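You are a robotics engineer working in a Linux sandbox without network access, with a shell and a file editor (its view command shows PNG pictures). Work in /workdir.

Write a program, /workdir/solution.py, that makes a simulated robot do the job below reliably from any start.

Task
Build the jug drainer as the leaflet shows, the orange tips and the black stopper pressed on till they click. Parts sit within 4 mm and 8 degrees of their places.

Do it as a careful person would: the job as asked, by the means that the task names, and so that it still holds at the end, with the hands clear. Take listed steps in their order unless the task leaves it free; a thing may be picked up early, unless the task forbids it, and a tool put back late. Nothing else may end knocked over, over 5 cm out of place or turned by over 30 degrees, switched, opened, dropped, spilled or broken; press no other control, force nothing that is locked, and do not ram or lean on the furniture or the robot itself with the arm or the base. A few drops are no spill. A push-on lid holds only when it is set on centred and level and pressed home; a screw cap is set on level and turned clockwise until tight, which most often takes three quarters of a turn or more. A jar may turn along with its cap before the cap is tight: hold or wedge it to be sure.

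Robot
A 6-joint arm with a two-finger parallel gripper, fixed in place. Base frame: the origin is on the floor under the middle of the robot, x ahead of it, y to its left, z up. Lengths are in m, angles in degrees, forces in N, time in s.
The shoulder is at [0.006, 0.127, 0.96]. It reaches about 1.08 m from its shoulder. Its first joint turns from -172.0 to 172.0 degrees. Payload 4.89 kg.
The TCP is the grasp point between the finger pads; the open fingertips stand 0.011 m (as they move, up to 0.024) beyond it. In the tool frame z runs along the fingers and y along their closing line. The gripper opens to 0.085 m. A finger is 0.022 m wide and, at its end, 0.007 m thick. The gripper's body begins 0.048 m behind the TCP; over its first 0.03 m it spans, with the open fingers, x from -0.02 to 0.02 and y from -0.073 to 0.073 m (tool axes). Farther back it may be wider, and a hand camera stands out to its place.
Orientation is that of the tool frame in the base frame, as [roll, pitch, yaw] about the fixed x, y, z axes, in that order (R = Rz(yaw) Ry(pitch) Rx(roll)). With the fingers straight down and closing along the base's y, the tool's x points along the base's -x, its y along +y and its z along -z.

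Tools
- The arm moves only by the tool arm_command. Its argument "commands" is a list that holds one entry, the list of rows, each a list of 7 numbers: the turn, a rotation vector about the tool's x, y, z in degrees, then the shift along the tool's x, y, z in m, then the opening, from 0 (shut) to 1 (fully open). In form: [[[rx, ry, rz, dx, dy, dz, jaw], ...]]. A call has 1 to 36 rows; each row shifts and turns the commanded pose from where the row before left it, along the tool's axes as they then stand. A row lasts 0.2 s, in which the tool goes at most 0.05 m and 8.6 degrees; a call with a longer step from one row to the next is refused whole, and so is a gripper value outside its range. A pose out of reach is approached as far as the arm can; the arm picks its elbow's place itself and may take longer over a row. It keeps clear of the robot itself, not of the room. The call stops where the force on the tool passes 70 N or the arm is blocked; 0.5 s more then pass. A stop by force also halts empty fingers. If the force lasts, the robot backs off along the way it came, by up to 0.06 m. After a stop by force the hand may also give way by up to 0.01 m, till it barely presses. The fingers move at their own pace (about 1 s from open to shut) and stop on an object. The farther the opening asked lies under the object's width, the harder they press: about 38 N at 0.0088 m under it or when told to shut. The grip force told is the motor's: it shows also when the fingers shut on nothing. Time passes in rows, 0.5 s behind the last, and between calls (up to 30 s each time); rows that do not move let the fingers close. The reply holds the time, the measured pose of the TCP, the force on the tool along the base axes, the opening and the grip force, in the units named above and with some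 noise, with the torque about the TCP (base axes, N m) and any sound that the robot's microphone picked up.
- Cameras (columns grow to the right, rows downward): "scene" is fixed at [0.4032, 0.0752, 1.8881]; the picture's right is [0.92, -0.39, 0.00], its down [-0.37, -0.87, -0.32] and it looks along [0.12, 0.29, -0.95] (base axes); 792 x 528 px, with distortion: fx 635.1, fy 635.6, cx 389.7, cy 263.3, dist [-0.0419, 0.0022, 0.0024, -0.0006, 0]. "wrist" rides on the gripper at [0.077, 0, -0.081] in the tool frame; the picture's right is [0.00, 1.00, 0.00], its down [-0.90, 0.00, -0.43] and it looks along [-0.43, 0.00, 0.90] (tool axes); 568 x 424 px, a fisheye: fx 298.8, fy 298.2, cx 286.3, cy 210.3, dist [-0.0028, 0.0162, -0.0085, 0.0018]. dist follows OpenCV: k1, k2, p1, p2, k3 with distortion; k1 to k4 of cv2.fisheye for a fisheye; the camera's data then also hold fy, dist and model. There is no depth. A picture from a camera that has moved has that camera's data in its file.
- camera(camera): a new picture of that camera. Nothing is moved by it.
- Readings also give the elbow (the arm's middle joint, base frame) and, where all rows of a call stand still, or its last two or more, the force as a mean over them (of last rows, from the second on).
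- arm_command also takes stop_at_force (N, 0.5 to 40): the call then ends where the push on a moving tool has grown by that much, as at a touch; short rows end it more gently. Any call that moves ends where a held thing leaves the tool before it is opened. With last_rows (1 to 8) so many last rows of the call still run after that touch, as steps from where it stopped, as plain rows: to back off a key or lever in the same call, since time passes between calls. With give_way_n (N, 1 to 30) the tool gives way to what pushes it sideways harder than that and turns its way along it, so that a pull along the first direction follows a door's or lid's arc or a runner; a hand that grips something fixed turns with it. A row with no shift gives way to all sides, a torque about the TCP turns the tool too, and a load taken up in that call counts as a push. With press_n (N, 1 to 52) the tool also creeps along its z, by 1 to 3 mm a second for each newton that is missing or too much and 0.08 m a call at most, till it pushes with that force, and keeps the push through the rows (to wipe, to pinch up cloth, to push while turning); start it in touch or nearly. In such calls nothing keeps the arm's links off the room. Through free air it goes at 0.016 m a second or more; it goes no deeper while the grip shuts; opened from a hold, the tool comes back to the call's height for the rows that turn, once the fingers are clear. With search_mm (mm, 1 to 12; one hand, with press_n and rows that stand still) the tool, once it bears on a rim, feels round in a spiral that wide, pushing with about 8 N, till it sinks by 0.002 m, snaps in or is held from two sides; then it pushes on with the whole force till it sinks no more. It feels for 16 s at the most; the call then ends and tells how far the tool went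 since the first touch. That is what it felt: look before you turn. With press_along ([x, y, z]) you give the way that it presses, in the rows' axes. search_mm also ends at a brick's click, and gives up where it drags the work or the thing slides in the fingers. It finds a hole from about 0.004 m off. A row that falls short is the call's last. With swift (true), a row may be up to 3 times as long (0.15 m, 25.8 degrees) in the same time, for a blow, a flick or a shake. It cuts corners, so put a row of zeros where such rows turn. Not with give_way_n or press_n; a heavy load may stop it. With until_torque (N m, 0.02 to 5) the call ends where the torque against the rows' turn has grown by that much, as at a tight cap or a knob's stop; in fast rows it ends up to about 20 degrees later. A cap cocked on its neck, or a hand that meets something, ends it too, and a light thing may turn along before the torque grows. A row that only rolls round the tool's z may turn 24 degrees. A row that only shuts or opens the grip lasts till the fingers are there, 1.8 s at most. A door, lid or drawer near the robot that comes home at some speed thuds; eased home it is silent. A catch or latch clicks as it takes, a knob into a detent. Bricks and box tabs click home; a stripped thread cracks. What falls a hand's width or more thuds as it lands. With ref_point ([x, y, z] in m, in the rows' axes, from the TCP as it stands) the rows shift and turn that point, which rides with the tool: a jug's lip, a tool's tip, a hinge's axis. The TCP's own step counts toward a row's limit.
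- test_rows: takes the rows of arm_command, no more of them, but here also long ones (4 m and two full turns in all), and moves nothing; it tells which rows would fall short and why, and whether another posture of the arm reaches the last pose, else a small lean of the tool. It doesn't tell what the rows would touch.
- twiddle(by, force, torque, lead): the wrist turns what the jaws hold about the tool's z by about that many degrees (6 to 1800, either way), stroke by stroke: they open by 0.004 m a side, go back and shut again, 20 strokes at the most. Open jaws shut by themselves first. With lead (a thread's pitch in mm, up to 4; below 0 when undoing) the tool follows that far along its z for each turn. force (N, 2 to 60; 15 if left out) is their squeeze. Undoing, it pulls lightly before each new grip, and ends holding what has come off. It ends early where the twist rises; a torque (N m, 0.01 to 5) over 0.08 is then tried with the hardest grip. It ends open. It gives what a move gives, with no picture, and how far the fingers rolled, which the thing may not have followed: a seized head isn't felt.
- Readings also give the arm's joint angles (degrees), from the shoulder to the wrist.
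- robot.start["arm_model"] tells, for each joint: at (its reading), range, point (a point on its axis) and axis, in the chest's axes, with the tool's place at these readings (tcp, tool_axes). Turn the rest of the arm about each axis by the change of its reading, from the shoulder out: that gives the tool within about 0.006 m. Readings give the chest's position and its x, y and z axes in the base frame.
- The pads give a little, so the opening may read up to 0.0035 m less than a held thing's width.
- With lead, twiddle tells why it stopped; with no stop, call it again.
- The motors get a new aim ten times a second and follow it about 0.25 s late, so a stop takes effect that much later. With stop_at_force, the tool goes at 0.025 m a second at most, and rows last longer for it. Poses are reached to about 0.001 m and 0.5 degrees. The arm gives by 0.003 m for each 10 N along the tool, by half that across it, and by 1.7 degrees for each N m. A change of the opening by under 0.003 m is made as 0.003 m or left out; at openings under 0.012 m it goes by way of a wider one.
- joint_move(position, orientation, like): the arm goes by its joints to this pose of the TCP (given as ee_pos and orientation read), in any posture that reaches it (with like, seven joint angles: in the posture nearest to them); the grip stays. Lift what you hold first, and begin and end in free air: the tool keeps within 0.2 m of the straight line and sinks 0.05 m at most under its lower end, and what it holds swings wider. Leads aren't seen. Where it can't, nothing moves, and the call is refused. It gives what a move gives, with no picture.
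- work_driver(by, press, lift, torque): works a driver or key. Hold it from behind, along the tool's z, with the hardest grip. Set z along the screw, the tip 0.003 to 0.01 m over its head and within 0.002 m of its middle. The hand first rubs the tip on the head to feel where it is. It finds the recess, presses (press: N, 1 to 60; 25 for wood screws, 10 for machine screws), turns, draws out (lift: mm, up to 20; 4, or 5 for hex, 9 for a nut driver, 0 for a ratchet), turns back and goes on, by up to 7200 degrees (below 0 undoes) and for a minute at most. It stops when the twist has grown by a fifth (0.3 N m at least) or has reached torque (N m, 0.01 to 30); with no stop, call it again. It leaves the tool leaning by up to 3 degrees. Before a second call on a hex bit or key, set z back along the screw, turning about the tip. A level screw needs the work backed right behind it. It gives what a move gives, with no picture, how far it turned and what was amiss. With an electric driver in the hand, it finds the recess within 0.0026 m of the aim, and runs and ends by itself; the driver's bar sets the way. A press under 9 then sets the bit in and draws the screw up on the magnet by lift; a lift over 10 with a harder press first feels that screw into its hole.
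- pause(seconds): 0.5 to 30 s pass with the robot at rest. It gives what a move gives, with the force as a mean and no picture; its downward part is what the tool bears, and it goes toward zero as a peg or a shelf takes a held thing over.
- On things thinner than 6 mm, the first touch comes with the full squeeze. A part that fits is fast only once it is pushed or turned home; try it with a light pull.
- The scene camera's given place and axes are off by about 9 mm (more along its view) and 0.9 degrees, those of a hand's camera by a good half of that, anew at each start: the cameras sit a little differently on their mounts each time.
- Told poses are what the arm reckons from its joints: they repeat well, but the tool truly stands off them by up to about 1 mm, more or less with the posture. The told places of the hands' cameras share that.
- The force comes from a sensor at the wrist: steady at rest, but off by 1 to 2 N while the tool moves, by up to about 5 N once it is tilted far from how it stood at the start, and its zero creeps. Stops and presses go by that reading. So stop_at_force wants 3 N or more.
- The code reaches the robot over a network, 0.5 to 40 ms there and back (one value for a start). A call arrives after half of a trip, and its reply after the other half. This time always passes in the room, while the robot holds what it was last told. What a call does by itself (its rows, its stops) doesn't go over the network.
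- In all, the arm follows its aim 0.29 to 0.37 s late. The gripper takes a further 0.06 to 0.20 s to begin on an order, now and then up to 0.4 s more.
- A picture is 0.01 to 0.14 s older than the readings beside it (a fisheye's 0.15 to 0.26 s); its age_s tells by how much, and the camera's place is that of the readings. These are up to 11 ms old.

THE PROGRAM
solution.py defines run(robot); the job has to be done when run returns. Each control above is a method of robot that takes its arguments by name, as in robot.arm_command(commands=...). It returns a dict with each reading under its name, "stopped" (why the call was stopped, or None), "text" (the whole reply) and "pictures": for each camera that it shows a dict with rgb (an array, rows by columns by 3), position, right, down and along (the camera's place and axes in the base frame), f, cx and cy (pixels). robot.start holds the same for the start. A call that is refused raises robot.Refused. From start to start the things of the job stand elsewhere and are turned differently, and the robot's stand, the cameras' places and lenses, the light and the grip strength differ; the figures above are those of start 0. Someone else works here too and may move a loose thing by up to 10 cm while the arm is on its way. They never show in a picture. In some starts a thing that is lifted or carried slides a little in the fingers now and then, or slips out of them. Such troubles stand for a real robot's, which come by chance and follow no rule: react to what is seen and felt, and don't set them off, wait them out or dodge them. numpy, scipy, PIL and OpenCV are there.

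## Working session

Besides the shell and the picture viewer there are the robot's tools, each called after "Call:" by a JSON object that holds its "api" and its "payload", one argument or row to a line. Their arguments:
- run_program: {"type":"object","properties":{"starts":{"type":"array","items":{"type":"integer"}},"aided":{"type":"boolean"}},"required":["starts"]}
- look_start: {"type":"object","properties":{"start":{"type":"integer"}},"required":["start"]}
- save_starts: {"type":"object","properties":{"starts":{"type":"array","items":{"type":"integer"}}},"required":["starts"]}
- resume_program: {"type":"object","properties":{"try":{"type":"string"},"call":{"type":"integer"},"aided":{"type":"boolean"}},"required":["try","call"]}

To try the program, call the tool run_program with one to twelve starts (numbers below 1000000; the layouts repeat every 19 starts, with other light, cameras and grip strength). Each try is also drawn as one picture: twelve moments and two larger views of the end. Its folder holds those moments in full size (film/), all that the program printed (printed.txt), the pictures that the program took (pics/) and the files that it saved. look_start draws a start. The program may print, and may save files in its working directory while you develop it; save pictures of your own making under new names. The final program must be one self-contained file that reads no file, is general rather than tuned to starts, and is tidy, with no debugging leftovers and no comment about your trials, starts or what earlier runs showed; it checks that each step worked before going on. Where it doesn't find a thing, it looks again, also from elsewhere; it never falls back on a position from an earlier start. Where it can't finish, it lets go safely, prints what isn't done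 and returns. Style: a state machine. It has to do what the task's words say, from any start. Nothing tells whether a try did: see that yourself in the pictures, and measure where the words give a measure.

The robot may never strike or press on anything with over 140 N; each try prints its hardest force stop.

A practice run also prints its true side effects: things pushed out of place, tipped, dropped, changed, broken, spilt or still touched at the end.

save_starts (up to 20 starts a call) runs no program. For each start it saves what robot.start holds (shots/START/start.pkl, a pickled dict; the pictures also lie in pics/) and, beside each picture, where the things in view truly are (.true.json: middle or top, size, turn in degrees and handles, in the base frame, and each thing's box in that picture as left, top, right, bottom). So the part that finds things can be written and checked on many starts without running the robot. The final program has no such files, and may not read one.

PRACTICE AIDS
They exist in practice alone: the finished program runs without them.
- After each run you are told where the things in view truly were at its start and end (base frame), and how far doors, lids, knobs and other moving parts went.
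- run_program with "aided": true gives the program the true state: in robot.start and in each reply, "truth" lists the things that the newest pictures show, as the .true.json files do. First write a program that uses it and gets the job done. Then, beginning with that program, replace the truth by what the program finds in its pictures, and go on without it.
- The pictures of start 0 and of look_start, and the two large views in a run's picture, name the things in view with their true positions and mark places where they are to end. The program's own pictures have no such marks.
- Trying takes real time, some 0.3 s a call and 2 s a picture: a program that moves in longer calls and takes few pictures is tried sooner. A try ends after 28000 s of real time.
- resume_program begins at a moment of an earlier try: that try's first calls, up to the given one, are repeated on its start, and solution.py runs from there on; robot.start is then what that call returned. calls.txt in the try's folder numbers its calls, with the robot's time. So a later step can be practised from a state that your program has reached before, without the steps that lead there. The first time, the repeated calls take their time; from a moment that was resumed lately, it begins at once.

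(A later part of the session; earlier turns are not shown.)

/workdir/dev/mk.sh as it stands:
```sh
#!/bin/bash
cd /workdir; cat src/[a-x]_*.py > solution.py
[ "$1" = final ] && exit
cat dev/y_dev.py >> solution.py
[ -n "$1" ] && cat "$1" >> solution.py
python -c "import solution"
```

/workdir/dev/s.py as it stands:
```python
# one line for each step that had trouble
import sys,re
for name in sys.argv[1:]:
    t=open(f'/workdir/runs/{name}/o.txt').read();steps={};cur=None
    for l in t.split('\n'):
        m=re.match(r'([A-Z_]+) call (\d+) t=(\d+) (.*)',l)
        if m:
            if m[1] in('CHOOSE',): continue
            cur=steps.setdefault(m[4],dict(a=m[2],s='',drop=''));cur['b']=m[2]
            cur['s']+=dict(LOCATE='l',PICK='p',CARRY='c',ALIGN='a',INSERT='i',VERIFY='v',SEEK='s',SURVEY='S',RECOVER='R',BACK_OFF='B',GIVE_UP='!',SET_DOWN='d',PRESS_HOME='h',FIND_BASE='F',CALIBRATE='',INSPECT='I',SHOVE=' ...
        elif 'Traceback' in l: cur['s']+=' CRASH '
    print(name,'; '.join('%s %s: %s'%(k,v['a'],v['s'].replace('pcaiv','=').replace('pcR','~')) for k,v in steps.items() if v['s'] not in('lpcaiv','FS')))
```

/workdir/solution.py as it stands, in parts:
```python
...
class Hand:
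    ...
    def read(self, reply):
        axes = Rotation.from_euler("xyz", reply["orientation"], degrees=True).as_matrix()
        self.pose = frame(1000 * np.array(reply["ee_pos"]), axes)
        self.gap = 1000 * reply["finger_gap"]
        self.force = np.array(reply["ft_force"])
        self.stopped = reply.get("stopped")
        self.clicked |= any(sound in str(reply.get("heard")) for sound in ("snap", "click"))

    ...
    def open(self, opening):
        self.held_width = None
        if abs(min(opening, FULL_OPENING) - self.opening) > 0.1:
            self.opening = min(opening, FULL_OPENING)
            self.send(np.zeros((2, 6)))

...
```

Call:
{"api": "run_program", "payload": {
  "starts": [93,94,95,96,97,98,99],
  "aided": false
}}

```text
start 93: the program ran to its end; ended at 914 s after 501 calls; force stops 0; side effects: none; picture: runs/028_start93/film.png
truly, at the start (base frame, m): jug drainer base middle [0.467, 0.396, 0.732], turned -45.0 degrees; jug post middle [0.15, 0.736, 0.794], turned -129.0 degrees; splash collar middle [0.106, 0.681, 0.724], turned -129.0 degrees; lid hoop middle [0.665, 0.085, 0.764], turned 135.0 degrees; jug post middle [0.217, 0.681, 0.794], turned -129.0 degrees; splash collar middle [0.173, 0.627, 0.724], turned -129.0 degrees; lid hoop middle [0.622, 0.127, 0.764], turned 135.0 degrees; jug post middle [0.284, 0.627, 0.794], turned -129.0 degrees; splash collar middle [0.239, 0.572, 0.724], turned -129.0 degrees; lid hoop middle [0.58, 0.17, 0.764], turned 135.0 degrees; drain disc middle [0.859, 0.019, 0.723], turned 69.0 degrees; spoon holder middle [0.663, 0.236, 0.754], turned 45.0 degrees; holder divider middle [0.727, 0.172, 0.764], turned 135.0 degrees; post tip middle [0.059, 0.624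, 0.73], turned -129.0 degrees; post tip middle [0.126, 0.57, 0.73], turned -129.0 degrees; post tip middle [0.192, 0.515, 0.73], turned -129.0 degrees
truly, at the end (base frame, m): jug drainer base middle [0.466, 0.396, 0.732], turned -45.0 degrees; jug post middle [0.415, 0.511, 0.805], turned -145.0 degrees; splash collar middle [0.415, 0.511, 0.759], turned -135.0 degrees; lid hoop middle [0.371, 0.415, 0.775], turned 135.0 degrees; jug post middle [0.498, 0.428, 0.805], turned -146.0 degrees; splash collar middle [0.498, 0.428, 0.759], turned -135.0 degrees; lid hoop middle [0.346, 0.44, 0.776], turned 135.0 degrees; jug post middle [0.582, 0.344, 0.805], turned -143.0 degrees; splash collar middle [0.582, 0.344, 0.759], turned -135.0 degrees; lid hoop middle [0.319, 0.468, 0.775], turned 135.0 degrees; drain disc middle [0.419, 0.367, 0.743], turned 46.0 degrees; spoon holder middle [0.481, 0.304, 0.765], turned 135.0 degrees; holder divider middle [0.481, 0.304, 0.779], turned 136.0 degrees; post tip middle [0.415, 0.511, 0.881], turned -145.0 degrees; post tip middle [0.498, 0.428, 0.881], turned -135.0 degrees; post tip middle [0.582, 0.344, 0.881], turned -148.0 degrees
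The jug drainer is built.

start 94: the program ran to its end; ended at 951 s after 524 calls; force stops 0; side effects: none; picture: runs/028_start94/film.png
truly, at the start (base frame, m): jug drainer base middle [0.557, 0.561, 0.732], turned -45.0 degrees; jug post middle [0.304, 0.913, 0.794], turned -142.0 degrees; splash collar middle [0.249, 0.87, 0.724], turned -142.0 degrees; lid hoop middle [0.781, 0.259, 0.764], turned 141.0 degrees; jug post middle [0.357, 0.845, 0.794], turned -142.0 degrees; splash collar middle [0.302, 0.802, 0.724], turned -142.0 degrees; lid hoop middle [0.735, 0.296, 0.764], turned 141.0 degrees; jug post middle [0.41, 0.778, 0.794], turned -142.0 degrees; splash collar middle [0.355, 0.734, 0.724], turned -142.0 degrees; lid hoop middle [0.688, 0.334, 0.764], turned 141.0 degrees; drain disc middle [0.825, 0.178, 0.732], turned -3.0 degrees; spoon holder middle [0.764, 0.409, 0.754], turned 51.0 degrees; holder divider middle [0.834, 0.352, 0.764], turned 141.0 degrees; post tip middle [0.191, 0.824, 0.73], turned -142.0 degrees; post tip middle [0.244, 0.756, 0.73], turned -142.0 degrees; post tip middle [0.297, 0.689, 0.73], turned -142.0 degrees
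truly, at the end (base frame, m): jug drainer base middle [0.557, 0.561, 0.732], turned -45.0 degrees; jug post middle [0.504, 0.675, 0.805], turned -158.0 degrees; splash collar middle [0.504, 0.675, 0.759], turned -142.0 degrees; lid hoop middle [0.461, 0.579, 0.775], turned 135.0 degrees; jug post middle [0.588, 0.592, 0.805], turned -143.0 degrees; splash collar middle [0.588, 0.593, 0.759], turned -152.0 degrees; lid hoop middle [0.435, 0.605, 0.775], turned 136.0 degrees; jug post middle [0.672, 0.51, 0.805], turned -139.0 degrees; splash collar middle [0.672, 0.51, 0.759], turned -144.0 degrees; lid hoop middle [0.408, 0.631, 0.775], turned 135.0 degrees; drain disc middle [0.51, 0.531, 0.743], turned -14.0 degrees; spoon holder middle [0.573, 0.469, 0.765], turned 135.0 degrees; holder divider middle [0.573, 0.47, 0.779], turned 135.0 degrees; post tip middle [0.504, 0.675, 0.881], turned -152.0 degrees; post tip middle [0.588, 0.592, 0.881], turned -153.0 degrees; post tip middle [0.672, 0.51, 0.881], turned -142.0 degrees
The jug drainer is built.

start 95: the program ran to its end; ended at 949 s after 505 calls; force stops 0; side effects: none; picture: runs/028_start95/film.png
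truly, at the start (base frame, m): jug drainer base middle [0.41, 0.556, 0.732], turned -45.0 degrees; jug post middle [0.158, 0.912, 0.794], turned -132.0 degrees; splash collar middle [0.111, 0.86, 0.724], turned -132.0 degrees; lid hoop middle [0.626, 0.267, 0.764], turned 130.0 degrees; jug post middle [0.222, 0.855, 0.794], turned -132.0 degrees; splash collar middle [0.175, 0.802, 0.724], turned -132.0 degrees; lid hoop middle [0.588, 0.313, 0.764], turned 130.0 degrees; jug post middle [0.286, 0.797, 0.794], turned -132.0 degrees; splash collar middle [0.24, 0.745, 0.724], turned -132.0 degrees; lid hoop middle [0.55, 0.36, 0.764], turned 130.0 degrees; drain disc middle [0.685, 0.155, 0.729], turned 107.0 degrees; spoon holder middle [0.639, 0.418, 0.754], turned 40.0 degrees; holder divider middle [0.697, 0.348, 0.764], turned 130.0 degrees; post tip middle [0.062, 0.804, 0.73], turned -132.0 degrees; post tip middle [0.126, 0.747, 0.73], turned -132.0 degrees; post tip middle [0.19, 0.69, 0.73], turned -132.0 degrees
truly, at the end (base frame, m): jug drainer base middle [0.41, 0.555, 0.732], turned -45.0 degrees; jug post middle [0.359, 0.67, 0.805], turned -137.0 degrees; splash collar middle [0.359, 0.671, 0.759], turned -132.0 degrees; lid hoop middle [0.315, 0.574, 0.775], turned 136.0 degrees; jug post middle [0.442, 0.587, 0.805], turned -131.0 degrees; splash collar middle [0.442, 0.587, 0.759], turned -131.0 degrees; lid hoop middle [0.289, 0.6, 0.775], turned 135.0 degrees; jug post middle [0.525, 0.504, 0.805], turned -141.0 degrees; splash collar middle [0.525, 0.504, 0.759], turned -144.0 degrees; lid hoop middle [0.262, 0.627, 0.775], turned 135.0 degrees; drain disc middle [0.364, 0.525, 0.743], turned 146.0 degrees; spoon holder middle [0.425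, 0.463, 0.765], turned -45.0 degrees; holder divider middle [0.425, 0.463, 0.779], turned 135.0 degrees; post tip middle [0.359, 0.67, 0.881], turned -134.0 degrees; post tip middle [0.442, 0.587, 0.881], turned -135.0 degrees; post tip middle [0.525, 0.504, 0.881], turned -139.0 degrees
The jug drainer is built.

start 96: the program ran to its end; ended at 1170 s after 615 calls; force stops 0; side effects: none; picture: runs/028_start96/film.png
truly, at the start (base frame, m): jug drainer base middle [0.455, 0.374, 0.732], turned -41.0 degrees; jug post middle [0.16, 0.736, 0.794], turned -132.0 degrees; splash collar middle [0.113, 0.685, 0.724], turned -132.0 degrees; lid hoop middle [0.665, 0.085, 0.764], turned 135.0 degrees; jug post middle [0.224, 0.679, 0.794], turned -132.0 degrees; splash collar middle [0.177, 0.627, 0.724], turned -132.0 degrees; lid hoop middle [0.622, 0.127, 0.764], turned 135.0 degrees; jug post middle [0.287, 0.621, 0.794], turned -132.0 degrees; splash collar middle [0.24, 0.569, 0.724], turned -132.0 degrees; lid hoop middle [0.58, 0.17, 0.764], turned 135.0 degrees; drain disc middle [0.763, 0.02, 0.731], turned -134.0 degrees; spoon holder middle [0.663, 0.236, 0.754], turned 45.0 degrees; holder divider middle [0.727, 0.172, 0.764], turned 135.0 degrees; post tip middle [0.063, 0.63, 0.73], turned -132.0 degrees; post tip middle [0.127, 0.572, 0.73], turned -132.0 degrees; post tip middle [0.191, 0.514, 0.73], turned -132.0 degrees
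truly, at the end (base frame, m): jug drainer base middle [0.452, 0.372, 0.732], turned -42.0 degrees; jug post middle [0.394, 0.484, 0.805], turned -142.0 degrees; splash collar middle [0.395, 0.484, 0.759], turned -144.0 degrees; lid hoop middle [0.356, 0.386, 0.775], turned 139.0 degrees; jug post middle [0.482, 0.406, 0.805], turned -148.0 degrees; splash collar middle [0.482, 0.406, 0.759], turned -150.0 degrees; lid hoop middle [0.33, 0.408, 0.775], turned 138.0 degrees; jug post middle [0.57, 0.328, 0.805], turned -150.0 degrees; splash collar middle [0.571, 0.328, 0.759], turned -145.0 degrees; lid hoop middle [0.301, 0.435, 0.775], turned 138.0 degrees; drain disc middle [0.408, 0.34, 0.743], turned -105.0 degrees; spoon holder middle [0.473, 0.282, 0.765], turned -42.0 degrees; holder divider middle [0.473, 0.283, 0.779], turned 138.0 degrees; post tip middle [0.394, 0.484, 0.881], turned -143.0 degrees; post tip middle [0.482, 0.406, 0.881], turned -145.0 degrees; post tip middle [0.57, 0.328, 0.881], turned -146.0 degrees
The jug drainer is built.

start 97: the program ran to its end; ended at 996 s after 523 calls; force stops 0; side effects: none; picture: runs/028_start97/film.png
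truly, at the start (base frame, m): jug drainer base middle [0.531, 0.514, 0.732], turned -46.0 degrees; jug post middle [0.221, 0.876, 0.794], turned -133.0 degrees; splash collar middle [0.174, 0.824, 0.724], turned -133.0 degrees; lid hoop middle [0.732, 0.214, 0.764], turned 132.0 degrees; jug post middle [0.285, 0.818, 0.794], turned -133.0 degrees; splash collar middle [0.237, 0.766, 0.724], turned -133.0 degrees; lid hoop middle [0.692, 0.258, 0.764], turned 132.0 degrees; jug post middle [0.348, 0.76, 0.794], turned -133.0 degrees; splash collar middle [0.301, 0.708, 0.724], turned -133.0 degrees; lid hoop middle [0.652, 0.302, 0.764], turned 132.0 degrees; drain disc middle [0.838, 0.151, 0.73], turned -108.0 degrees; spoon holder middle [0.738, 0.365, 0.754], turned 42.0 degrees; holder divider middle [0.799, 0.298, 0.764], turned 132.0 degrees; post tip middle [0.124, 0.77, 0.73], turned -133.0 degrees; post tip middle [0.187, 0.712, 0.73], turned -133.0 degrees; post tip middle [0.251, 0.654, 0.73], turned -133.0 degrees
truly, at the end (base frame, m): jug drainer base middle [0.531, 0.514, 0.732], turned -46.0 degrees; jug post middle [0.481, 0.63, 0.805], turned -133.0 degrees; splash collar middle [0.481, 0.63, 0.759], turned -137.0 degrees; lid hoop middle [0.436, 0.535, 0.775], turned 134.0 degrees; jug post middle [0.563, 0.545, 0.805], turned -135.0 degrees; splash collar middle [0.563, 0.545, 0.759], turned -134.0 degrees; lid hoop middle [0.41, 0.562, 0.775], turned 134.0 degrees; jug post middle [0.645, 0.46, 0.805], turned -142.0 degrees; splash collar middle [0.645, 0.46, 0.759], turned -143.0 degrees; lid hoop middle [0.384, 0.588, 0.775], turned 134.0 degrees; drain disc middle [0.483, 0.486, 0.743], turned -75.0 degrees; spoon holder middle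 [0.544, 0.421, 0.765], turned 133.0 degrees; holder divider middle [0.544, 0.421, 0.779], turned 133.0 degrees; post tip middle [0.481, 0.63, 0.881], turned -136.0 degrees; post tip middle [0.563, 0.545, 0.881], turned -138.0 degrees; post tip middle [0.645, 0.46, 0.881], turned -137.0 degrees
The jug drainer is built.

start 98: the program ran to its end; ended at 950 s after 496 calls; force stops 0; side effects: none; picture: runs/028_start98/film.png
truly, at the start (base frame, m): jug drainer base middle [0.372, 0.435, 0.732], turned -40.0 degrees; jug post middle [0.109, 0.812, 0.794], turned -143.0 degrees; splash collar middle [0.053, 0.77, 0.724], turned -143.0 degrees; lid hoop middle [0.594, 0.156, 0.764], turned 135.0 degrees; jug post middle [0.161, 0.743, 0.794], turned -143.0 degrees; splash collar middle [0.105, 0.701, 0.724], turned -143.0 degrees; lid hoop middle [0.552, 0.198, 0.764], turned 135.0 degrees; jug post middle [0.213, 0.675, 0.794], turned -143.0 degrees; splash collar middle [0.157, 0.633, 0.724], turned -143.0 degrees; lid hoop middle [0.509, 0.241, 0.764], turned 135.0 degrees; drain disc middle [0.687, 0.067, 0.728], turned 177.0 degrees; spoon holder middle [0.592, 0.307, 0.754], turned 45.0 degrees; holder divider middle [0.657, 0.243, 0.764], turned 135.0 degrees; post tip middle [-0.006, 0.725, 0.73], turned -143.0 degrees; post tip middle [0.046, 0.657, 0.73], turned -143.0 degrees; post tip middle [0.097, 0.588, 0.73], turned -143.0 degrees
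truly, at the end (base frame, m): jug drainer base middle [0.372, 0.435, 0.732], turned -40.0 degrees; jug post middle [0.31, 0.545, 0.805], turned -152.0 degrees; splash collar middle [0.31, 0.545, 0.759], turned -159.0 degrees; lid hoop middle [0.278, 0.443, 0.775], turned 140.0 degrees; jug post middle [0.401, 0.469, 0.805], turned -156.0 degrees; splash collar middle [0.401, 0.47, 0.759], turned -149.0 degrees; lid hoop middle [0.247, 0.469, 0.775], turned 140.0 degrees; jug post middle [0.492, 0.394, 0.805], turned -151.0 degrees; splash collar middle [0.492, 0.394, 0.759], turned -151.0 degrees; lid hoop middle [0.22, 0.491, 0.776], turned 140.0 degrees; drain disc middle [0.329, 0.402, 0.743], turned -161.0 degrees; spoon holder middle [0.396, 0.345, 0.765], turned -39.0 degrees; holder divider middle [0.396, 0.345, 0.779], turned 141.0 degrees; post tip middle [0.31, 0.545, 0.881], turned -152.0 degrees; post tip middle [0.401, 0.469, 0.881], turned -149.0 degrees; post tip middle [0.492, 0.394, 0.881], turned -158.0 degrees
The jug drainer is built.

start 99: the program ran to its end; ended at 935 s after 506 calls; force stops 0; side effects: none; picture: runs/028_start99/film.png
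truly, at the start (base frame, m): jug drainer base middle [0.532, 0.378, 0.732], turned -43.0 degrees; jug post middle [0.246, 0.756, 0.794], turned -139.0 degrees; splash collar middle [0.194, 0.71, 0.724], turned -139.0 degrees; lid hoop middle [0.74, 0.078, 0.764], turned 134.0 degrees; jug post middle [0.303, 0.692, 0.794], turned -139.0 degrees; splash collar middle [0.251, 0.646, 0.724], turned -139.0 degrees; lid hoop middle [0.698, 0.121, 0.764], turned 134.0 degrees; jug post middle [0.36, 0.627, 0.794], turned -139.0 degrees; splash collar middle [0.308, 0.581, 0.724], turned -139.0 degrees; lid hoop middle [0.656, 0.163, 0.764], turned 134.0 degrees; drain disc middle [0.85, -0.037, 0.723], turned -120.0 degrees; spoon holder middle [0.74, 0.229, 0.754], turned 44.0 degrees; holder divider middle [0.803, 0.164, 0.764], turned 134.0 degrees; post tip middle [0.138, 0.661, 0.73], turned -139.0 degrees; post tip middle [0.195, 0.597, 0.73], turned -139.0 degrees; post tip middle [0.252, 0.532, 0.73], turned -139.0 degrees
truly, at the end (base frame, m): jug drainer base middle [0.532, 0.378, 0.732], turned -43.0 degrees; jug post middle [0.476, 0.49, 0.805], turned -142.0 degrees; splash collar middle [0.475, 0.491, 0.759], turned -146.0 degrees; lid hoop middle [0.436, 0.392, 0.775], turned 138.0 degrees; jug post middle [0.563, 0.41, 0.805], turned -158.0 degrees; splash collar middle [0.562, 0.41, 0.759], turned -148.0 degrees; lid hoop middle [0.409, 0.418, 0.775], turned 137.0 degrees; jug post middle [0.65, 0.331, 0.805], turned -144.0 degrees; splash collar middle [0.649, 0.33, 0.759], turned -146.0 degrees; lid hoop middle [0.382, 0.443, 0.775], turned 138.0 degrees; drain disc middle [0.487, 0.346, 0.743], turned -128.0 degrees; spoon holder middle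 [0.551, 0.286, 0.765], turned -43.0 degrees; holder divider middle [0.552, 0.286, 0.779], turned 138.0 degrees; post tip middle [0.476, 0.49, 0.881], turned -143.0 degrees; post tip middle [0.563, 0.41, 0.881], turned -142.0 degrees; post tip middle [0.65, 0.331, 0.881], turned -149.0 degrees
The jug drainer is built.
```

```bash
cd /workdir; export OMP_NUM_THREADS=1 OPENBLAS_NUM_THREADS=1; python3 dev/s.py $(ls runs | grep -E "^028_"); for k in 93 94 95 96 97 98 99; do echo -n "$k snaps: "; grep -c "snap" runs/028_start$k/o.txt; grep -A3 "INSERT.*stopper" runs/028_start$k/o.txt | grep -E "snap" | cut -c1-200; done; ls runs/028_start93/film; ls runs/028_start93/pics | tail -4; ls dev
```

```text
028_start93 divider 0 466: l=I
028_start94 orange tip 2 275: lplsl=I; divider 0 489: l=I
028_start95 divider 0 472: l=I
028_start96 collar 0 125: lpIlsl=I; stopper 0 420: lpdl=I; spoon holder 0 497: lpcaiaiaidIl=I; divider 0 582: l=I
028_start97 orange tip 1 247: lplsl=I; divider 0 488: l=I
028_start98 divider 0 461: l=I
028_start99 divider 0 465: lpcaiaivI
93 snaps: 4
   > 406 {'press_n': 30, 'press_along': [0.40194777665596004, 0.003196258927308085, 0.9156570148096939]} {'heard': 'snap'} [-2.0, -3.4, 28.8] z 757.7
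94 snaps: 4
   > 429 {'press_n': 30, 'press_along': [0.0017453283658983088, -0.00174532570761188, 0.9999969538288952]} {'heard': 'snap'} [-8.6, -7.1, 30.9] z 753.7
95 snaps: 4
   > 408 {'press_n': 30, 'press_along': [-0.012217000835247169, 0.0052355730696612215, 0.9999116629308932]} {'heard': 'snap'} [-7.1, -4.9, 29.2] z 754.1
96 snaps: 4
   > 456 {'press_n': 10, 'press_along': [-0.003490651415223732, 1.22514845490862e-16, 0.9999939076577903], 'search_mm': 4} {'stopped': 'stopped in row 9: it sank and bears again, or is held from two s
97 snaps: 4
   > 426 {'press_n': 10, 'press_along': [-0.005235963831419579, 0.0034906035662377183, 0.9999801999887292], 'search_mm': 4} {'stopped': 'stopped in row 10: it sank and bears again, or is held from two
98 snaps: 4
   > 399 {'press_n': 30, 'press_along': [-0.00523596383141958, 0.001745304441368924, 0.9999847691815926]} {'heard': 'snap'} [-6.3, -2.1, 29.9] z 755.4
99 snaps: 4
   > 404 {'press_n': 30, 'press_along': [-0.008726535498373936, 0.0034905185019136996, 0.9999558309539396]} {'heard': 'snap'} [-6.2, -5.4, 29.7] z 754.0
00_0s.png
01_24s.png
02_97s.png
03_131s.png
04_163s.png
05_232s.png
06_293s.png
07_411s.png
08_509s.png
09_629s.png
10_865s.png
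11_914s.png
547_wrist.json
547_wrist.png
549_wrist.json
549_wrist.png
aided.py
b.py
basegeo.py
basegeo2.py
cal0.npy
colours.pkl
e1.py
e2.py
e3.py
ed.py
edge.py
geo.py
h_drop.py
h_drop2.py
h_survey.py
lc.py
lib.py
mk.sh
mont.py
p.py
q.py
recal0.pkl
recal1.pkl
s.py
show.py
slides.py
t.py
t1.py
t10.py
t11.py
t12.py
t13.py
t14.py
t15.py
t16.py
t17.py
t18.py
t19.py
t2.py
t20.py
t21.py
t22.py
t23.py
t24.py
t25.py
t26.py
t27.py
t28.py
t29.py
t3.py
t30.py
t31.py
t32.py
t33.py
t34.py
t35.py
t36.py
t37.py
t38.py
t39.py
t4.py
t40.py
t41.py
t42.py
t43.py
t44.py
t45.py
t46.py
t47.py
t48.py
t49.py
t5.py
t50.py
t51.py
t52.py
t53.py
t54.py
t55.py
t56.py
t57.py
t58.py
t59.py
t6.py
t60.py
t61.py
t62.py
t63.py
t7.py
t70.py
t8.py
t9.py
tv.py
v.py
y_dev.py
```

View /workdir/runs/028_start96/film.png

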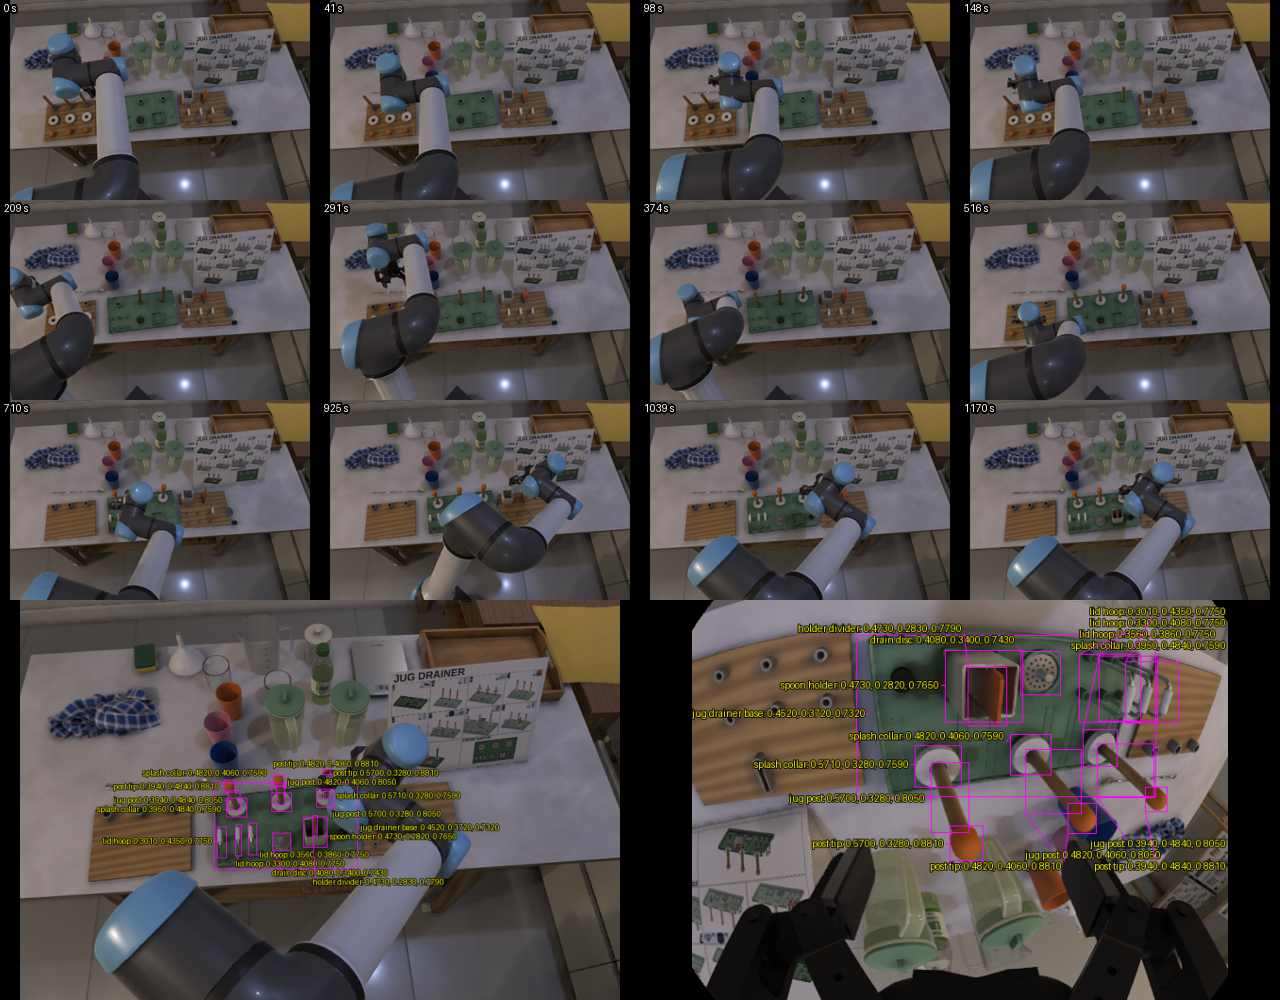

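```bash
cd /workdir; sed -n '/LOCATE call 420/,/LOCATE call 582/p' runs/028_start96/o.txt | cut -c1-250 | sed -E "s/stopped in row [0-9]+: the force on the tool changed.*got/TOUCH/"; grep -A2 CALIB runs/028_start9*/o.txt | grep mount
```

```text
LOCATE call 420 t=766 stopper 0
   [ 471.4 -130.8   12. ] tilt 90  seat None
PICK call 424 t=774 stopper 0
   plan cost 5.4 final False w 24 lean 30->30 gap 20.9 [-16.4  -0.   19.2]
SET_DOWN call 431 t=791 stopper 0
   > 435 {'stop_at_force': 4} {'stopped': "TOUCH"} [0.2, 0.9, 0.0] z 741.4
CHOOSE call 437 t=804 stopper 0
LOCATE call 437 t=804 stopper 0
   [564.   -1.    9.5] tilt 0  seat None
   cpu 3
PICK call 442 t=813 stopper 0
   plan cost 0.5 final True w 24 lean 0->0 gap 20.9 [ 0.   0.  25.5]
CARRY call 449 t=831 stopper 0
ALIGN call 452 t=840 stopper 0
   slip [ 0.1 -0.  -0.2] [-0.   0.5  0. ] goal z 756.6
INSERT call 454 t=842 stopper 0
   > 455 {'stop_at_force': 5} {'stopped': "TOUCH"} [-0.4, -0.5, -0.3] z 764.9
   > 456 {'press_n': 10, 'press_along': [-0.003490651415223732, 1.22514845490862e-16, 0.9999939076577903], 'search_mm': 4} {'stopped': 'stopped in row 9: it sank and bears again, or is held from two sides; the commanded pose is now the measured one',
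VERIFY call 459 t=850 stopper 0
   [147.8 -53.8  28.9] tilt 3  seat 0
INSPECT call 464 t=859 stopper 0
   lag [-0.5 -1.2 -0.3] 40.0
CHOOSE call 471 t=869 stopper 0
LOCATE call 471 t=869 drain disc 0
   [465.2 -64.1  21.8] tilt 22  seat None
PICK call 475 t=877 drain disc 0
   plan cost 0.7 final True w 11 lean 22->0 gap 12.0 [ 0.2 -0.  32.3]
CARRY call 482 t=894 drain disc 0
ALIGN call 485 t=903 drain disc 0
   slip [0.1 0.  0.1] [ 0.5 -0.4  0. ] goal z 763.1
INSERT call 487 t=904 drain disc 0
   > 488 {'stop_at_force': 5} {'stopped': "TOUCH"} [0.4, 0.3, 1.0] z 764.4
   > 489 {'press_n': 8, 'press_along': [0.006981260297961551, 0.010471528926253536, 0.9999208014070907]} {} [-1.8, -0.9, 9.2] z 764.3
VERIFY call 492 t=913 drain disc 0
   [-11.6 -52.6  35.1] tilt 5  seat 0
CHOOSE call 497 t=921 drain disc 0
LOCATE call 497 t=921 spoon holder 0
   [247.6  34.1  44. ] tilt 0  seat None
PICK call 501 t=928 spoon holder 0
   plan cost 0.2 final True w 52 lean 0->0 gap 52.1 [-0.   0.  58.4]
CARRY call 508 t=942 spoon holder 0
ALIGN call 511 t=951 spoon holder 0
   slip [ 0.2  0.  -2.7] [ 0.3 -0.5 -0. ] goal z 792.0
INSERT call 513 t=953 spoon holder 0
   > 514 {'stop_at_force': 5} {'stopped': "TOUCH"} [-0.2, 0.5, 1.0] z 813.1
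   > 515 {'press_n': 10, 'press_along': [0.01047178411624579, 1.231653667943533e-16, 0.9999451693655119], 'search_mm': 4} {'stopped': 'stopped in row 10: it sank and bears again, or is held from two sides; the commanded pose is now the measured one',
ALIGN call 517 t=964 spoon holder 0
   slip [  0.5  -0.  -10.4] [ 0.3 -1.  -0. ] goal z 799.7
INSERT call 521 t=966 spoon holder 0
   > 522 {'stop_at_force': 5} {'stopped': "TOUCH"} [0.1, 0.3, 1.0] z 813.3
   > 523 {'press_n': 10, 'press_along': [0.012217000835247169, 0.006980739284135173, 0.9999010021845355], 'search_mm': 4} {'the tool went since the first touch': [-0.0033, -0.0012, 0.0001]} [9.4, 4.8, 7.7] z 813.2
   lag [-1.2 -0.8 -2.3] 8
ALIGN call 525 t=988 spoon holder 0
   slip [  1.2  -0.  -10.8] [ 0.3 -3.5 -0. ] goal z 800.1
INSERT call 529 t=990 spoon holder 0
   > 530 {'stop_at_force': 5} {'stopped': "TOUCH"} [0.1, -0.2, 0.7] z 813.1
   > 531 {'press_n': 10, 'press_along': [0.0558215049931638, 0.013940410007462978, 0.9983434401793413], 'search_mm': 4} {'the tool went since the first touch': [0.0005, -0.0013, -0.0001]} [-0.1, 2.6, 8.3] z 812.7
SET_DOWN call 533 t=1012 spoon holder 0
   lag [-0.8 -0.6  0.8] 30
   > 537 {'stop_at_force': 4} {'stopped': "TOUCH"} [0.5, 0.1, 1.3] z 802.0
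INSPECT call 539 t=1027 spoon holder 0
CHOOSE call 547 t=1039 spoon holder 0
LOCATE call 547 t=1039 spoon holder 0
   lag [ 0.4 -1.2 -0.6] 40.0
   [247.2  33.1  44. ] tilt 0  seat None
   cpu 4
PICK call 551 t=1046 spoon holder 0
   take True gap 52.1 z 778.5 [0.  0.5 3.5]
   plan cost 0.2 final True w 52 lean 0->0 gap 52.1 [ 0.  -0.  58.7]
CARRY call 558 t=1062 spoon holder 0
ALIGN call 561 t=1071 spoon holder 0
   slip [-0.2  0.  -0.4] [ 0.1  0.1 -0. ] goal z 790.1
INSERT call 563 t=1073 spoon holder 0
   > 564 {'stop_at_force': 5} {'stopped': "TOUCH"} [-0.3, 0.0, 0.6] z 801.5
   > 565 {'press_n': 10, 'press_along': [0.0017453283658983088, -0.00174532570761188, 0.9999969538288952], 'search_mm': 4} {'stopped': 'stopped in row 10: it sank and bears again, or is held from two sides; the commanded pose is now the measured one'
   > 567 {'press_n': 8, 'press_along': [0.005235963831419579, -0.008726415877184524, 0.9999482158335473]} {} [0.5, 1.1, 8.0] z 789.7
VERIFY call 570 t=1089 spoon holder 0
   [ 74.1 -57.9  54.8] tilt 1  seat 0
INSPECT call 575 t=1098 spoon holder 0
CHOOSE call 582 t=1107 spoon holder 0
LOCATE call 582 t=1107 divider 0
runs/028_start94/o.txt-   mount [ 0.2  3.6 -4.5] [-0.1 -0.4 -0.2] base [556.5 560.5 710.2]
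runs/028_start95/o.txt-   mount [ -1.2   7.8 -10.1] [ 0.5  0.3 -0.1] base [410.4 555.4 710.9]
runs/028_start96/o.txt-   mount [-2.9  4.2 -1.8] [0.2 0.3 0.2] base [455.  373.9 710.9]
runs/028_start97/o.txt-   mount [ -1.1   3.9 -11.9] [ 0.  -0.2  0.4] base [530.5 513.9 710.1]
runs/028_start98/o.txt-   mount [-1.3  0.9 -2.1] [-0.8 -0.2 -0.3] base [372.4 434.9 710.2]
runs/028_start99/o.txt-   mount [ 1.7  2.5 -1. ] [-0.1 -0.1  0.1] base [532.7 377.7 710.8]
```

```bash
cd /workdir; cat dev/h_drop.py; echo ==========; cat dev/h_drop2.py; for r in $(ls runs | grep -E "^0(1[7-9]|2[0-5]|28)_"); do grep -h "^RECOVER" runs/$r/o.txt 2>/dev/null | sed -E 's/.* t=[0-9]+ //; s/ [0-9]$//' ; done | sort | uniq -c; for r in $(ls runs | grep -E "^0(2[0345]|28)_"); do echo -n "$(grep -c '^RECOVER' runs/$r/o.txt) "; done
```

```text
_R=[None];_DROP=[None];_DONE=set();_SKIP=[0]
_send=Hand.send
def _s(h,steps,**o):
    if _DROP[0] is not None and h.held_width and 'press_n' not in o:
        if _DROP[0]<len(steps):
            n=_DROP[0];_DROP[0]=None
            rows=[[*map(float,s),(h.opening if i<n else min(h.gap+8,85))/85] for i,s in enumerate(list(steps[:n+3]))]
            rows=(rows+[[0]*6+[min(h.gap+8,85)/85]]*2)[:36]
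            h.opening=min(h.gap+8,85);h.read(h.robot.arm_command(commands=[rows]));h.aim=h.pose;h.held_width=None
            say('   DROPPED at',apply(inverse(_B[0].kit),origin(h.pose)));raise Slipped
        _DROP[0]-=len(steps)
    return _send(h,steps,**o)
Hand.send=_s
def _HOOK(b,name,nxt):
    if _R[0] is None: _R[0]=np.random.default_rng(int(b.robot.start['pictures']['scene']['rgb'].sum()))
    key=(b.kind and b.kind.name,b.seat)
    if name=='pick' and b.hand.held_width and key not in _DONE:
        _DONE.add(key)
        if _R[0].random()<(0.25 if len(b.kind.seats)>1 else 0.4): _DROP[0]=int(_R[0].integers(0,42))
    if name in('align','set_down'): _DROP[0]=None
    return nxt
==========

_R=[None];_DROP=[None];_DONE=set();_SKIP=[0]
_send=Hand.send
def _s(h,steps,**o):
    if _DROP[0] is not None and h.held_width and 'press_n' not in o:
        if _DROP[0]<len(steps):
            n=_DROP[0];_DROP[0]=None
            rows=[[*map(float,s),(h.opening if i<n else min(h.gap+8,85))/85] for i,s in enumerate(list(steps[:n+3]))]
            rows=(rows+[[0]*6+[min(h.gap+8,85)/85]]*2)[:36]
            h.opening=min(h.gap+8,85);h.read(h.robot.arm_command(commands=[rows]));h.aim=h.pose;h.held_width=None
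            say('   DROPPED at',apply(inverse(_B[0].kit),origin(h.pose)));raise Slipped
        _DROP[0]-=len(steps)
    return _send(h,steps,**o)
Hand.send=_s
def _HOOK(b,name,nxt):
    if _R[0] is None: _R[0]=np.random.default_rng(int(b.robot.start['pictures']['scene']['rgb'].sum()))
    key=(b.kind and b.kind.name,b.seat)
    if name=='pick' and b.hand.held_width and key not in _DONE:
        _DONE.add(key)
        if _R[0].random()<(0.7 if len(b.kind.seats)>1 else 1): _DROP[0]=int(_R[0].integers(0,42))
    if name in('align','set_down'): _DROP[0]=None
    if nxt==b.give_up and b.kind and not b.hand.held_width and b.repairs<=6:
        say('SKIP call %d t=0 %s %s'%(b.robot.n,b.kind.name,b.seat));print('skipped',b.kind.name,b.seat)
        _SKIPPED.add((b.kind,b.seat))
        if b.kind is POST: _SKIPPED.update({(COLLAR,b.seat),(TIP,b.seat)})
        if b.kind is HOLDER: _SKIPPED.add((DIVIDER,0))
        L=[p for p in b.parts if p.kind is b.kind and p.seat is None]
        p=b.part if b.part in L else ([p for p in L if p.pose is None]+L)[0]
        if p.pose is not None: b.jigs+=[apply(p.pose,q.corners) for q in p.kind.pieces if q.facing is None]
        b.parts.remove(p);b.part=None;b.attempts=0
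        return b.choose
    return nxt
_SKIPPED=set();_os=Builder.open_steps
Builder.open_steps=lambda b:[s for s in _os(b) if s not in _SKIPPED]
Builder.MOST_ATTEMPTS=11
     25 collar
      5 divider
      7 drain disc
     26 hoop
     16 orange tip
     19 post
      7 spoon holder
      6 stopper
0 0 2 10 2 9 4 4 5 3 3 7 4 6 1 2 1 5 3 2 0 1 4 1 2 0 1 2 0 0 0 0 0 0 0 
```

```bash
cd /workdir; for r in $(ls runs | grep -E "^0(2[345678])_"); do echo "$r forced $(grep -c 'DROPPED' runs/$r/o.txt) recov $(grep -c '^RECOVER' runs/$r/o.txt) left $(grep -c 'left the tool' runs/$r/o.txt) slides: $(grep -E '^   slip' runs/$r/o.txt | sed -E 's/^   slip \[([^]]*)\].*/\1/' | awk '{if ($3<-2) printf "%s ", $3}')"; done; diff <(sed -n '/^class Hand/,/^# ----/p' runs/025_start76/solution.py) <(sed -n '/^class Hand/,/^# ----/p' runs/028_start93/solution.py)
```

```text
023_start61 forced 4 recov 4 left 0 slides: -2.4 
023_start62 forced 5 recov 5 left 0 slides: 
023_start63 forced 3 recov 3 left 0 slides: 
023_start64 forced 3 recov 3 left 0 slides: -2.1 -2.5 
023_start65 forced 7 recov 7 left 0 slides: -7.3 -3. 
023_start66 forced 4 recov 4 left 0 slides: 
023_start67 forced 3 recov 6 left 3 slides: -3. -2.2 -6.2 
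024_start68 forced 1 recov 1 left 0 slides: 
024_start69 forced 2 recov 2 left 0 slides: -2.6 
024_start70 forced 1 recov 1 left 0 slides: 
024_start71 forced 5 recov 5 left 0 slides: -2.8 -2.1 
024_start72 forced 3 recov 3 left 0 slides: -2.2 -3.4 
024_start73 forced 2 recov 2 left 0 slides: -2.6 -3.1 -2.3 
024_start74 forced 0 recov 0 left 0 slides: 
025_start75 forced 0 recov 1 left 1 slides: -2.9 
025_start76 forced 0 recov 4 left 4 slides: -2.9 
025_start77 forced 0 recov 1 left 1 slides: -3.4 
025_start78 forced 0 recov 2 left 2 slides: -15.5 
025_start79 forced 0 recov 0 left 0 slides: 
025_start80 forced 0 recov 1 left 0 slides: -4.6 -2.6 
025_start81 forced 0 recov 2 left 2 slides: -3.4 -2.8 
026_start82 forced 5 recov 6 left 2 slides: 
026_start83 forced 3 recov 3 left 0 slides: 
026_start84 forced 3 recov 3 left 0 slides: -2.7 -2.4 
026_start85 forced 2 recov 2 left 0 slides: -2.7 
026_start86 forced 5 recov 5 left 1 slides: 
026_start87 forced 6 recov 6 left 0 slides: -2.6 -7.5 
026_start88 forced 2 recov 2 left 0 slides: -2.8 -2.3 
027_start89 forced 7 recov 7 left 0 slides: -2.7 -3.6 -4.8 
027_start90 forced 6 recov 6 left 0 slides: 
027_start91 forced 9 recov 9 left 0 slides: 
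027_start92 forced 9 recov 10 left 1 slides: -7.7 -7.6 -7.5 
028_start93 forced 0 recov 0 left 0 slides: -6.1 
028_start94 forced 0 recov 0 left 0 slides: -3.4 
028_start95 forced 0 recov 0 left 0 slides: 
028_start96 forced 0 recov 0 left 1 slides: -4.7 -5. -2.7 -10.4 -10.8 -12.3 
028_start97 forced 0 recov 0 left 0 slides: -2.9 -2.9 -3.8 
028_start98 forced 0 recov 0 left 0 slides: -4.5 -7.8 
028_start99 forced 0 recov 0 left 0 slides: -2.1 
37c37
<             self.held_width = None
---
>             self.held_width, self.aim = None, self.pose
```

```bash
cd /workdir; sed -i "s/if _R\[0\].random()<(0.7 if len(b.kind.seats)>1 else 1):/if _R[0].random()<{HOOP:.55,DIVIDER:.7,HOLDER:.5,DISC:.6,STOPPER:.4,POST:.25,COLLAR:.1,TIP:.2}[b.kind]:/" dev/h_drop2.py; grep -n "HOOP:" dev/h_drop2.py; dev/mk.sh dev/h_drop2.py; python3 -c "import ast;ast.parse(open('solution.py').read())"
```

```text
20:        if _R[0].random()<{HOOP:.55,DIVIDER:.7,HOLDER:.5,DISC:.6,STOPPER:.4,POST:.25,COLLAR:.1,TIP:.2}[b.kind]: _DROP[0]=int(_R[0].integers(0,42))
```

Call:
{"api": "run_program", "payload": {
  "starts": [100,101,102,103],
  "aided": true
}}

```text
start 100: the program ran to its end; ended at 1183 s after 637 calls; force stops 0; side effects: none; picture: runs/029_start100/film.png
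truly, at the start (base frame, m): jug drainer base middle [0.424, 0.492, 0.732], turned -45.0 degrees; jug post middle [0.142, 0.828, 0.794], turned -130.0 degrees; splash collar middle [0.098, 0.774, 0.724], turned -130.0 degrees; lid hoop middle [0.626, 0.181, 0.764], turned 124.0 degrees; jug post middle [0.208, 0.772, 0.794], turned -130.0 degrees; splash collar middle [0.164, 0.719, 0.724], turned -130.0 degrees; lid hoop middle [0.593, 0.231, 0.764], turned 124.0 degrees; jug post middle [0.274, 0.717, 0.794], turned -130.0 degrees; splash collar middle [0.229, 0.664, 0.724], turned -130.0 degrees; lid hoop middle [0.56, 0.281, 0.764], turned 124.0 degrees; drain disc middle [0.717, 0.112, 0.732], turned 120.0 degrees; spoon holder middle [0.654, 0.33, 0.754], turned 34.0 degrees; holder divider middle [0.705, 0.254, 0.764], turned 124.0 degrees; post tip middle [0.05, 0.717, 0.73], turned -130.0 degrees; post tip middle [0.116, 0.662, 0.73], turned -130.0 degrees; post tip middle [0.182, 0.607, 0.73], turned -130.0 degrees
truly, at the end (base frame, m): jug drainer base middle [0.424, 0.492, 0.732], turned -45.0 degrees; jug post middle [0.373, 0.607, 0.805], turned -141.0 degrees; splash collar middle [0.373, 0.607, 0.759], turned -135.0 degrees; lid hoop middle [0.329, 0.512, 0.775], turned 134.0 degrees; jug post middle [0.456, 0.524, 0.805], turned -144.0 degrees; splash collar middle [0.456, 0.524, 0.759], turned -146.0 degrees; lid hoop middle [0.302, 0.539, 0.776], turned 135.0 degrees; jug post middle [0.539, 0.44, 0.805], turned -137.0 degrees; splash collar middle [0.539, 0.44, 0.759], turned -133.0 degrees; lid hoop middle [0.276, 0.564, 0.775], turned 135.0 degrees; drain disc middle [0.377, 0.463, 0.743], turned 117.0 degrees; spoon holder middle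 [0.44, 0.4, 0.765], turned -45.0 degrees; holder divider middle [0.44, 0.401, 0.779], turned 135.0 degrees; post tip middle [0.373, 0.608, 0.881], turned -131.0 degrees; post tip middle [0.456, 0.524, 0.881], turned -132.0 degrees; post tip middle [0.539, 0.44, 0.881], turned -137.0 degrees
The jug drainer is built.

start 101: the program ran to its end; ended at 1379 s after 704 calls; force stops 0; side effects: jd divider on the floor; picture: runs/029_start101/film.png
truly, at the start (base frame, m): jug drainer base middle [0.418, 0.493, 0.732], turned -44.0 degrees; jug post middle [0.138, 0.86, 0.794], turned -135.0 degrees; splash collar middle [0.089, 0.81, 0.724], turned -135.0 degrees; lid hoop middle [0.629, 0.191, 0.764], turned 135.0 degrees; jug post middle [0.2, 0.8, 0.794], turned -135.0 degrees; splash collar middle [0.15, 0.75, 0.724], turned -135.0 degrees; lid hoop middle [0.587, 0.233, 0.764], turned 135.0 degrees; jug post middle [0.261, 0.74, 0.794], turned -135.0 degrees; splash collar middle [0.212, 0.69, 0.724], turned -135.0 degrees; lid hoop middle [0.544, 0.276, 0.764], turned 135.0 degrees; drain disc middle [0.687, 0.116, 0.732], turned -168.0 degrees; spoon holder middle [0.628, 0.342, 0.754], turned 45.0 degrees; holder divider middle [0.692, 0.278, 0.764], turned 135.0 degrees; post tip middle [0.037, 0.757, 0.73], turned -135.0 degrees; post tip middle [0.099, 0.697, 0.73], turned -135.0 degrees; post tip middle [0.16, 0.637, 0.73], turned -135.0 degrees
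truly, at the end (base frame, m): jug drainer base middle [0.418, 0.493, 0.732], turned -44.0 degrees; jug post middle [0.365, 0.607, 0.805], turned -140.0 degrees; splash collar middle [0.365, 0.607, 0.759], turned -134.0 degrees; lid hoop middle [0.325, 0.508, 0.775], turned 136.0 degrees; jug post middle [0.45, 0.525, 0.805], turned -150.0 degrees; splash collar middle [0.45, 0.526, 0.759], turned -142.0 degrees; lid hoop middle [0.296, 0.536, 0.775], turned 136.0 degrees; jug post middle [0.535, 0.443, 0.805], turned -145.0 degrees; splash collar middle [0.535, 0.444, 0.759], turned -149.0 degrees; lid hoop middle [0.27, 0.562, 0.775], turned 137.0 degrees; drain disc middle [0.372, 0.463, 0.743], turned -169.0 degrees; spoon holder middle [0.436, 0.401, 0.765], turned 136.0 degrees; holder divider middle [0.323, 0.163, 0.002], turned 81.0 degrees; post tip middle [0.365, 0.607, 0.881], turned -152.0 degrees; post tip middle [0.45, 0.525, 0.881], turned -149.0 degrees; post tip middle [0.535, 0.443, 0.881], turned -139.0 degrees
skipped divider 0
The jug drainer is built.

start 102: the program ran to its end; ended at 2154 s after 1070 calls; force stops 0; side effects: none; picture: runs/029_start102/film.png
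truly, at the start (base frame, m): jug drainer base middle [0.397, 0.456, 0.732], turned -45.0 degrees; jug post middle [0.125, 0.803, 0.794], turned -132.0 degrees; splash collar middle [0.078, 0.751, 0.724], turned -132.0 degrees; lid hoop middle [0.594, 0.156, 0.764], turned 135.0 degrees; jug post middle [0.189, 0.745, 0.794], turned -132.0 degrees; splash collar middle [0.142, 0.693, 0.724], turned -132.0 degrees; lid hoop middle [0.552, 0.198, 0.764], turned 135.0 degrees; jug post middle [0.253, 0.688, 0.794], turned -132.0 degrees; splash collar middle [0.206, 0.636, 0.724], turned -132.0 degrees; lid hoop middle [0.509, 0.241, 0.764], turned 135.0 degrees; drain disc middle [0.751, 0.06, 0.723], turned 88.0 degrees; spoon holder middle [0.592, 0.307, 0.754], turned 45.0 degrees; holder divider middle [0.657, 0.243, 0.764], turned 135.0 degrees; post tip middle [0.029, 0.696, 0.73], turned -132.0 degrees; post tip middle [0.093, 0.638, 0.73], turned -132.0 degrees; post tip middle [0.157, 0.581, 0.73], turned -132.0 degrees
truly, at the end (base frame, m): jug drainer base middle [0.397, 0.456, 0.732], turned -45.0 degrees; jug post middle [0.345, 0.57, 0.805], turned -135.0 degrees; splash collar middle [0.345, 0.569, 0.759], turned -142.0 degrees; lid hoop middle [0.301, 0.474, 0.775], turned 135.0 degrees; jug post middle [0.428, 0.487, 0.805], turned -141.0 degrees; splash collar middle [0.429, 0.487, 0.759], turned -144.0 degrees; lid hoop middle [0.273, 0.503, 0.775], turned 135.0 degrees; jug post middle [0.512, 0.404, 0.805], turned -165.0 degrees; splash collar middle [0.512, 0.404, 0.759], turned -145.0 degrees; lid hoop middle [0.248, 0.528, 0.776], turned 135.0 degrees; drain disc middle [0.35, 0.426, 0.743], turned 116.0 degrees; spoon holder middle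 [0.413, 0.364, 0.765], turned 135.0 degrees; holder divider middle [0.447, 0.415, 0.732], turned -28.0 degrees; post tip middle [0.38, 0.583, 0.742], turned 50.0 degrees; post tip middle [0.428, 0.487, 0.881], turned -138.0 degrees; post tip middle [0.512, 0.404, 0.881], turned -143.0 degrees
skipped orange tip 2
skipped divider 0
The jug drainer is built.

start 103: the program ran to its end; ended at 1142 s after 632 calls; force stops 0; side effects: none; picture: runs/029_start103/film.png
truly, at the start (base frame, m): jug drainer base middle [0.465, 0.526, 0.732], turned -45.0 degrees; jug post middle [0.193, 0.873, 0.794], turned -143.0 degrees; splash collar middle [0.137, 0.832, 0.724], turned -143.0 degrees; lid hoop middle [0.665, 0.226, 0.764], turned 135.0 degrees; jug post middle [0.245, 0.804, 0.794], turned -143.0 degrees; splash collar middle [0.188, 0.762, 0.724], turned -143.0 degrees; lid hoop middle [0.622, 0.269, 0.764], turned 135.0 degrees; jug post middle [0.296, 0.735, 0.794], turned -143.0 degrees; splash collar middle [0.24, 0.693, 0.724], turned -143.0 degrees; lid hoop middle [0.58, 0.311, 0.764], turned 135.0 degrees; drain disc middle [0.823, 0.154, 0.723], turned 55.0 degrees; spoon holder middle [0.663, 0.378, 0.754], turned 45.0 degrees; holder divider middle [0.727, 0.314, 0.764], turned 135.0 degrees; post tip middle [0.078, 0.787, 0.73], turned -143.0 degrees; post tip middle [0.129, 0.718, 0.73], turned -143.0 degrees; post tip middle [0.18, 0.649, 0.73], turned -143.0 degrees
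truly, at the end (base frame, m): jug drainer base middle [0.465, 0.526, 0.732], turned -45.0 degrees; jug post middle [0.412, 0.641, 0.805], turned -88.0 degrees; splash collar middle [0.412, 0.642, 0.759], turned -159.0 degrees; lid hoop middle [0.369, 0.545, 0.775], turned 136.0 degrees; jug post middle [0.496, 0.558, 0.805], turned -158.0 degrees; splash collar middle [0.496, 0.558, 0.759], turned -144.0 degrees; lid hoop middle [0.342, 0.571, 0.775], turned 136.0 degrees; jug post middle [0.58, 0.476, 0.805], turned -157.0 degrees; splash collar middle [0.58, 0.475, 0.759], turned -156.0 degrees; lid hoop middle [0.317, 0.597, 0.775], turned 135.0 degrees; drain disc middle [0.419, 0.496, 0.743], turned 39.0 degrees; spoon holder middle [0.481, 0.435, 0.765], turned 136.0 degrees; holder divider middle [0.482, 0.435, 0.779], turned 136.0 degrees; post tip middle [0.412, 0.641, 0.881], turned -156.0 degrees; post tip middle [0.496, 0.558, 0.881], turned -155.0 degrees; post tip middle [0.58, 0.476, 0.881], turned -153.0 degrees
The jug drainer is built.
```

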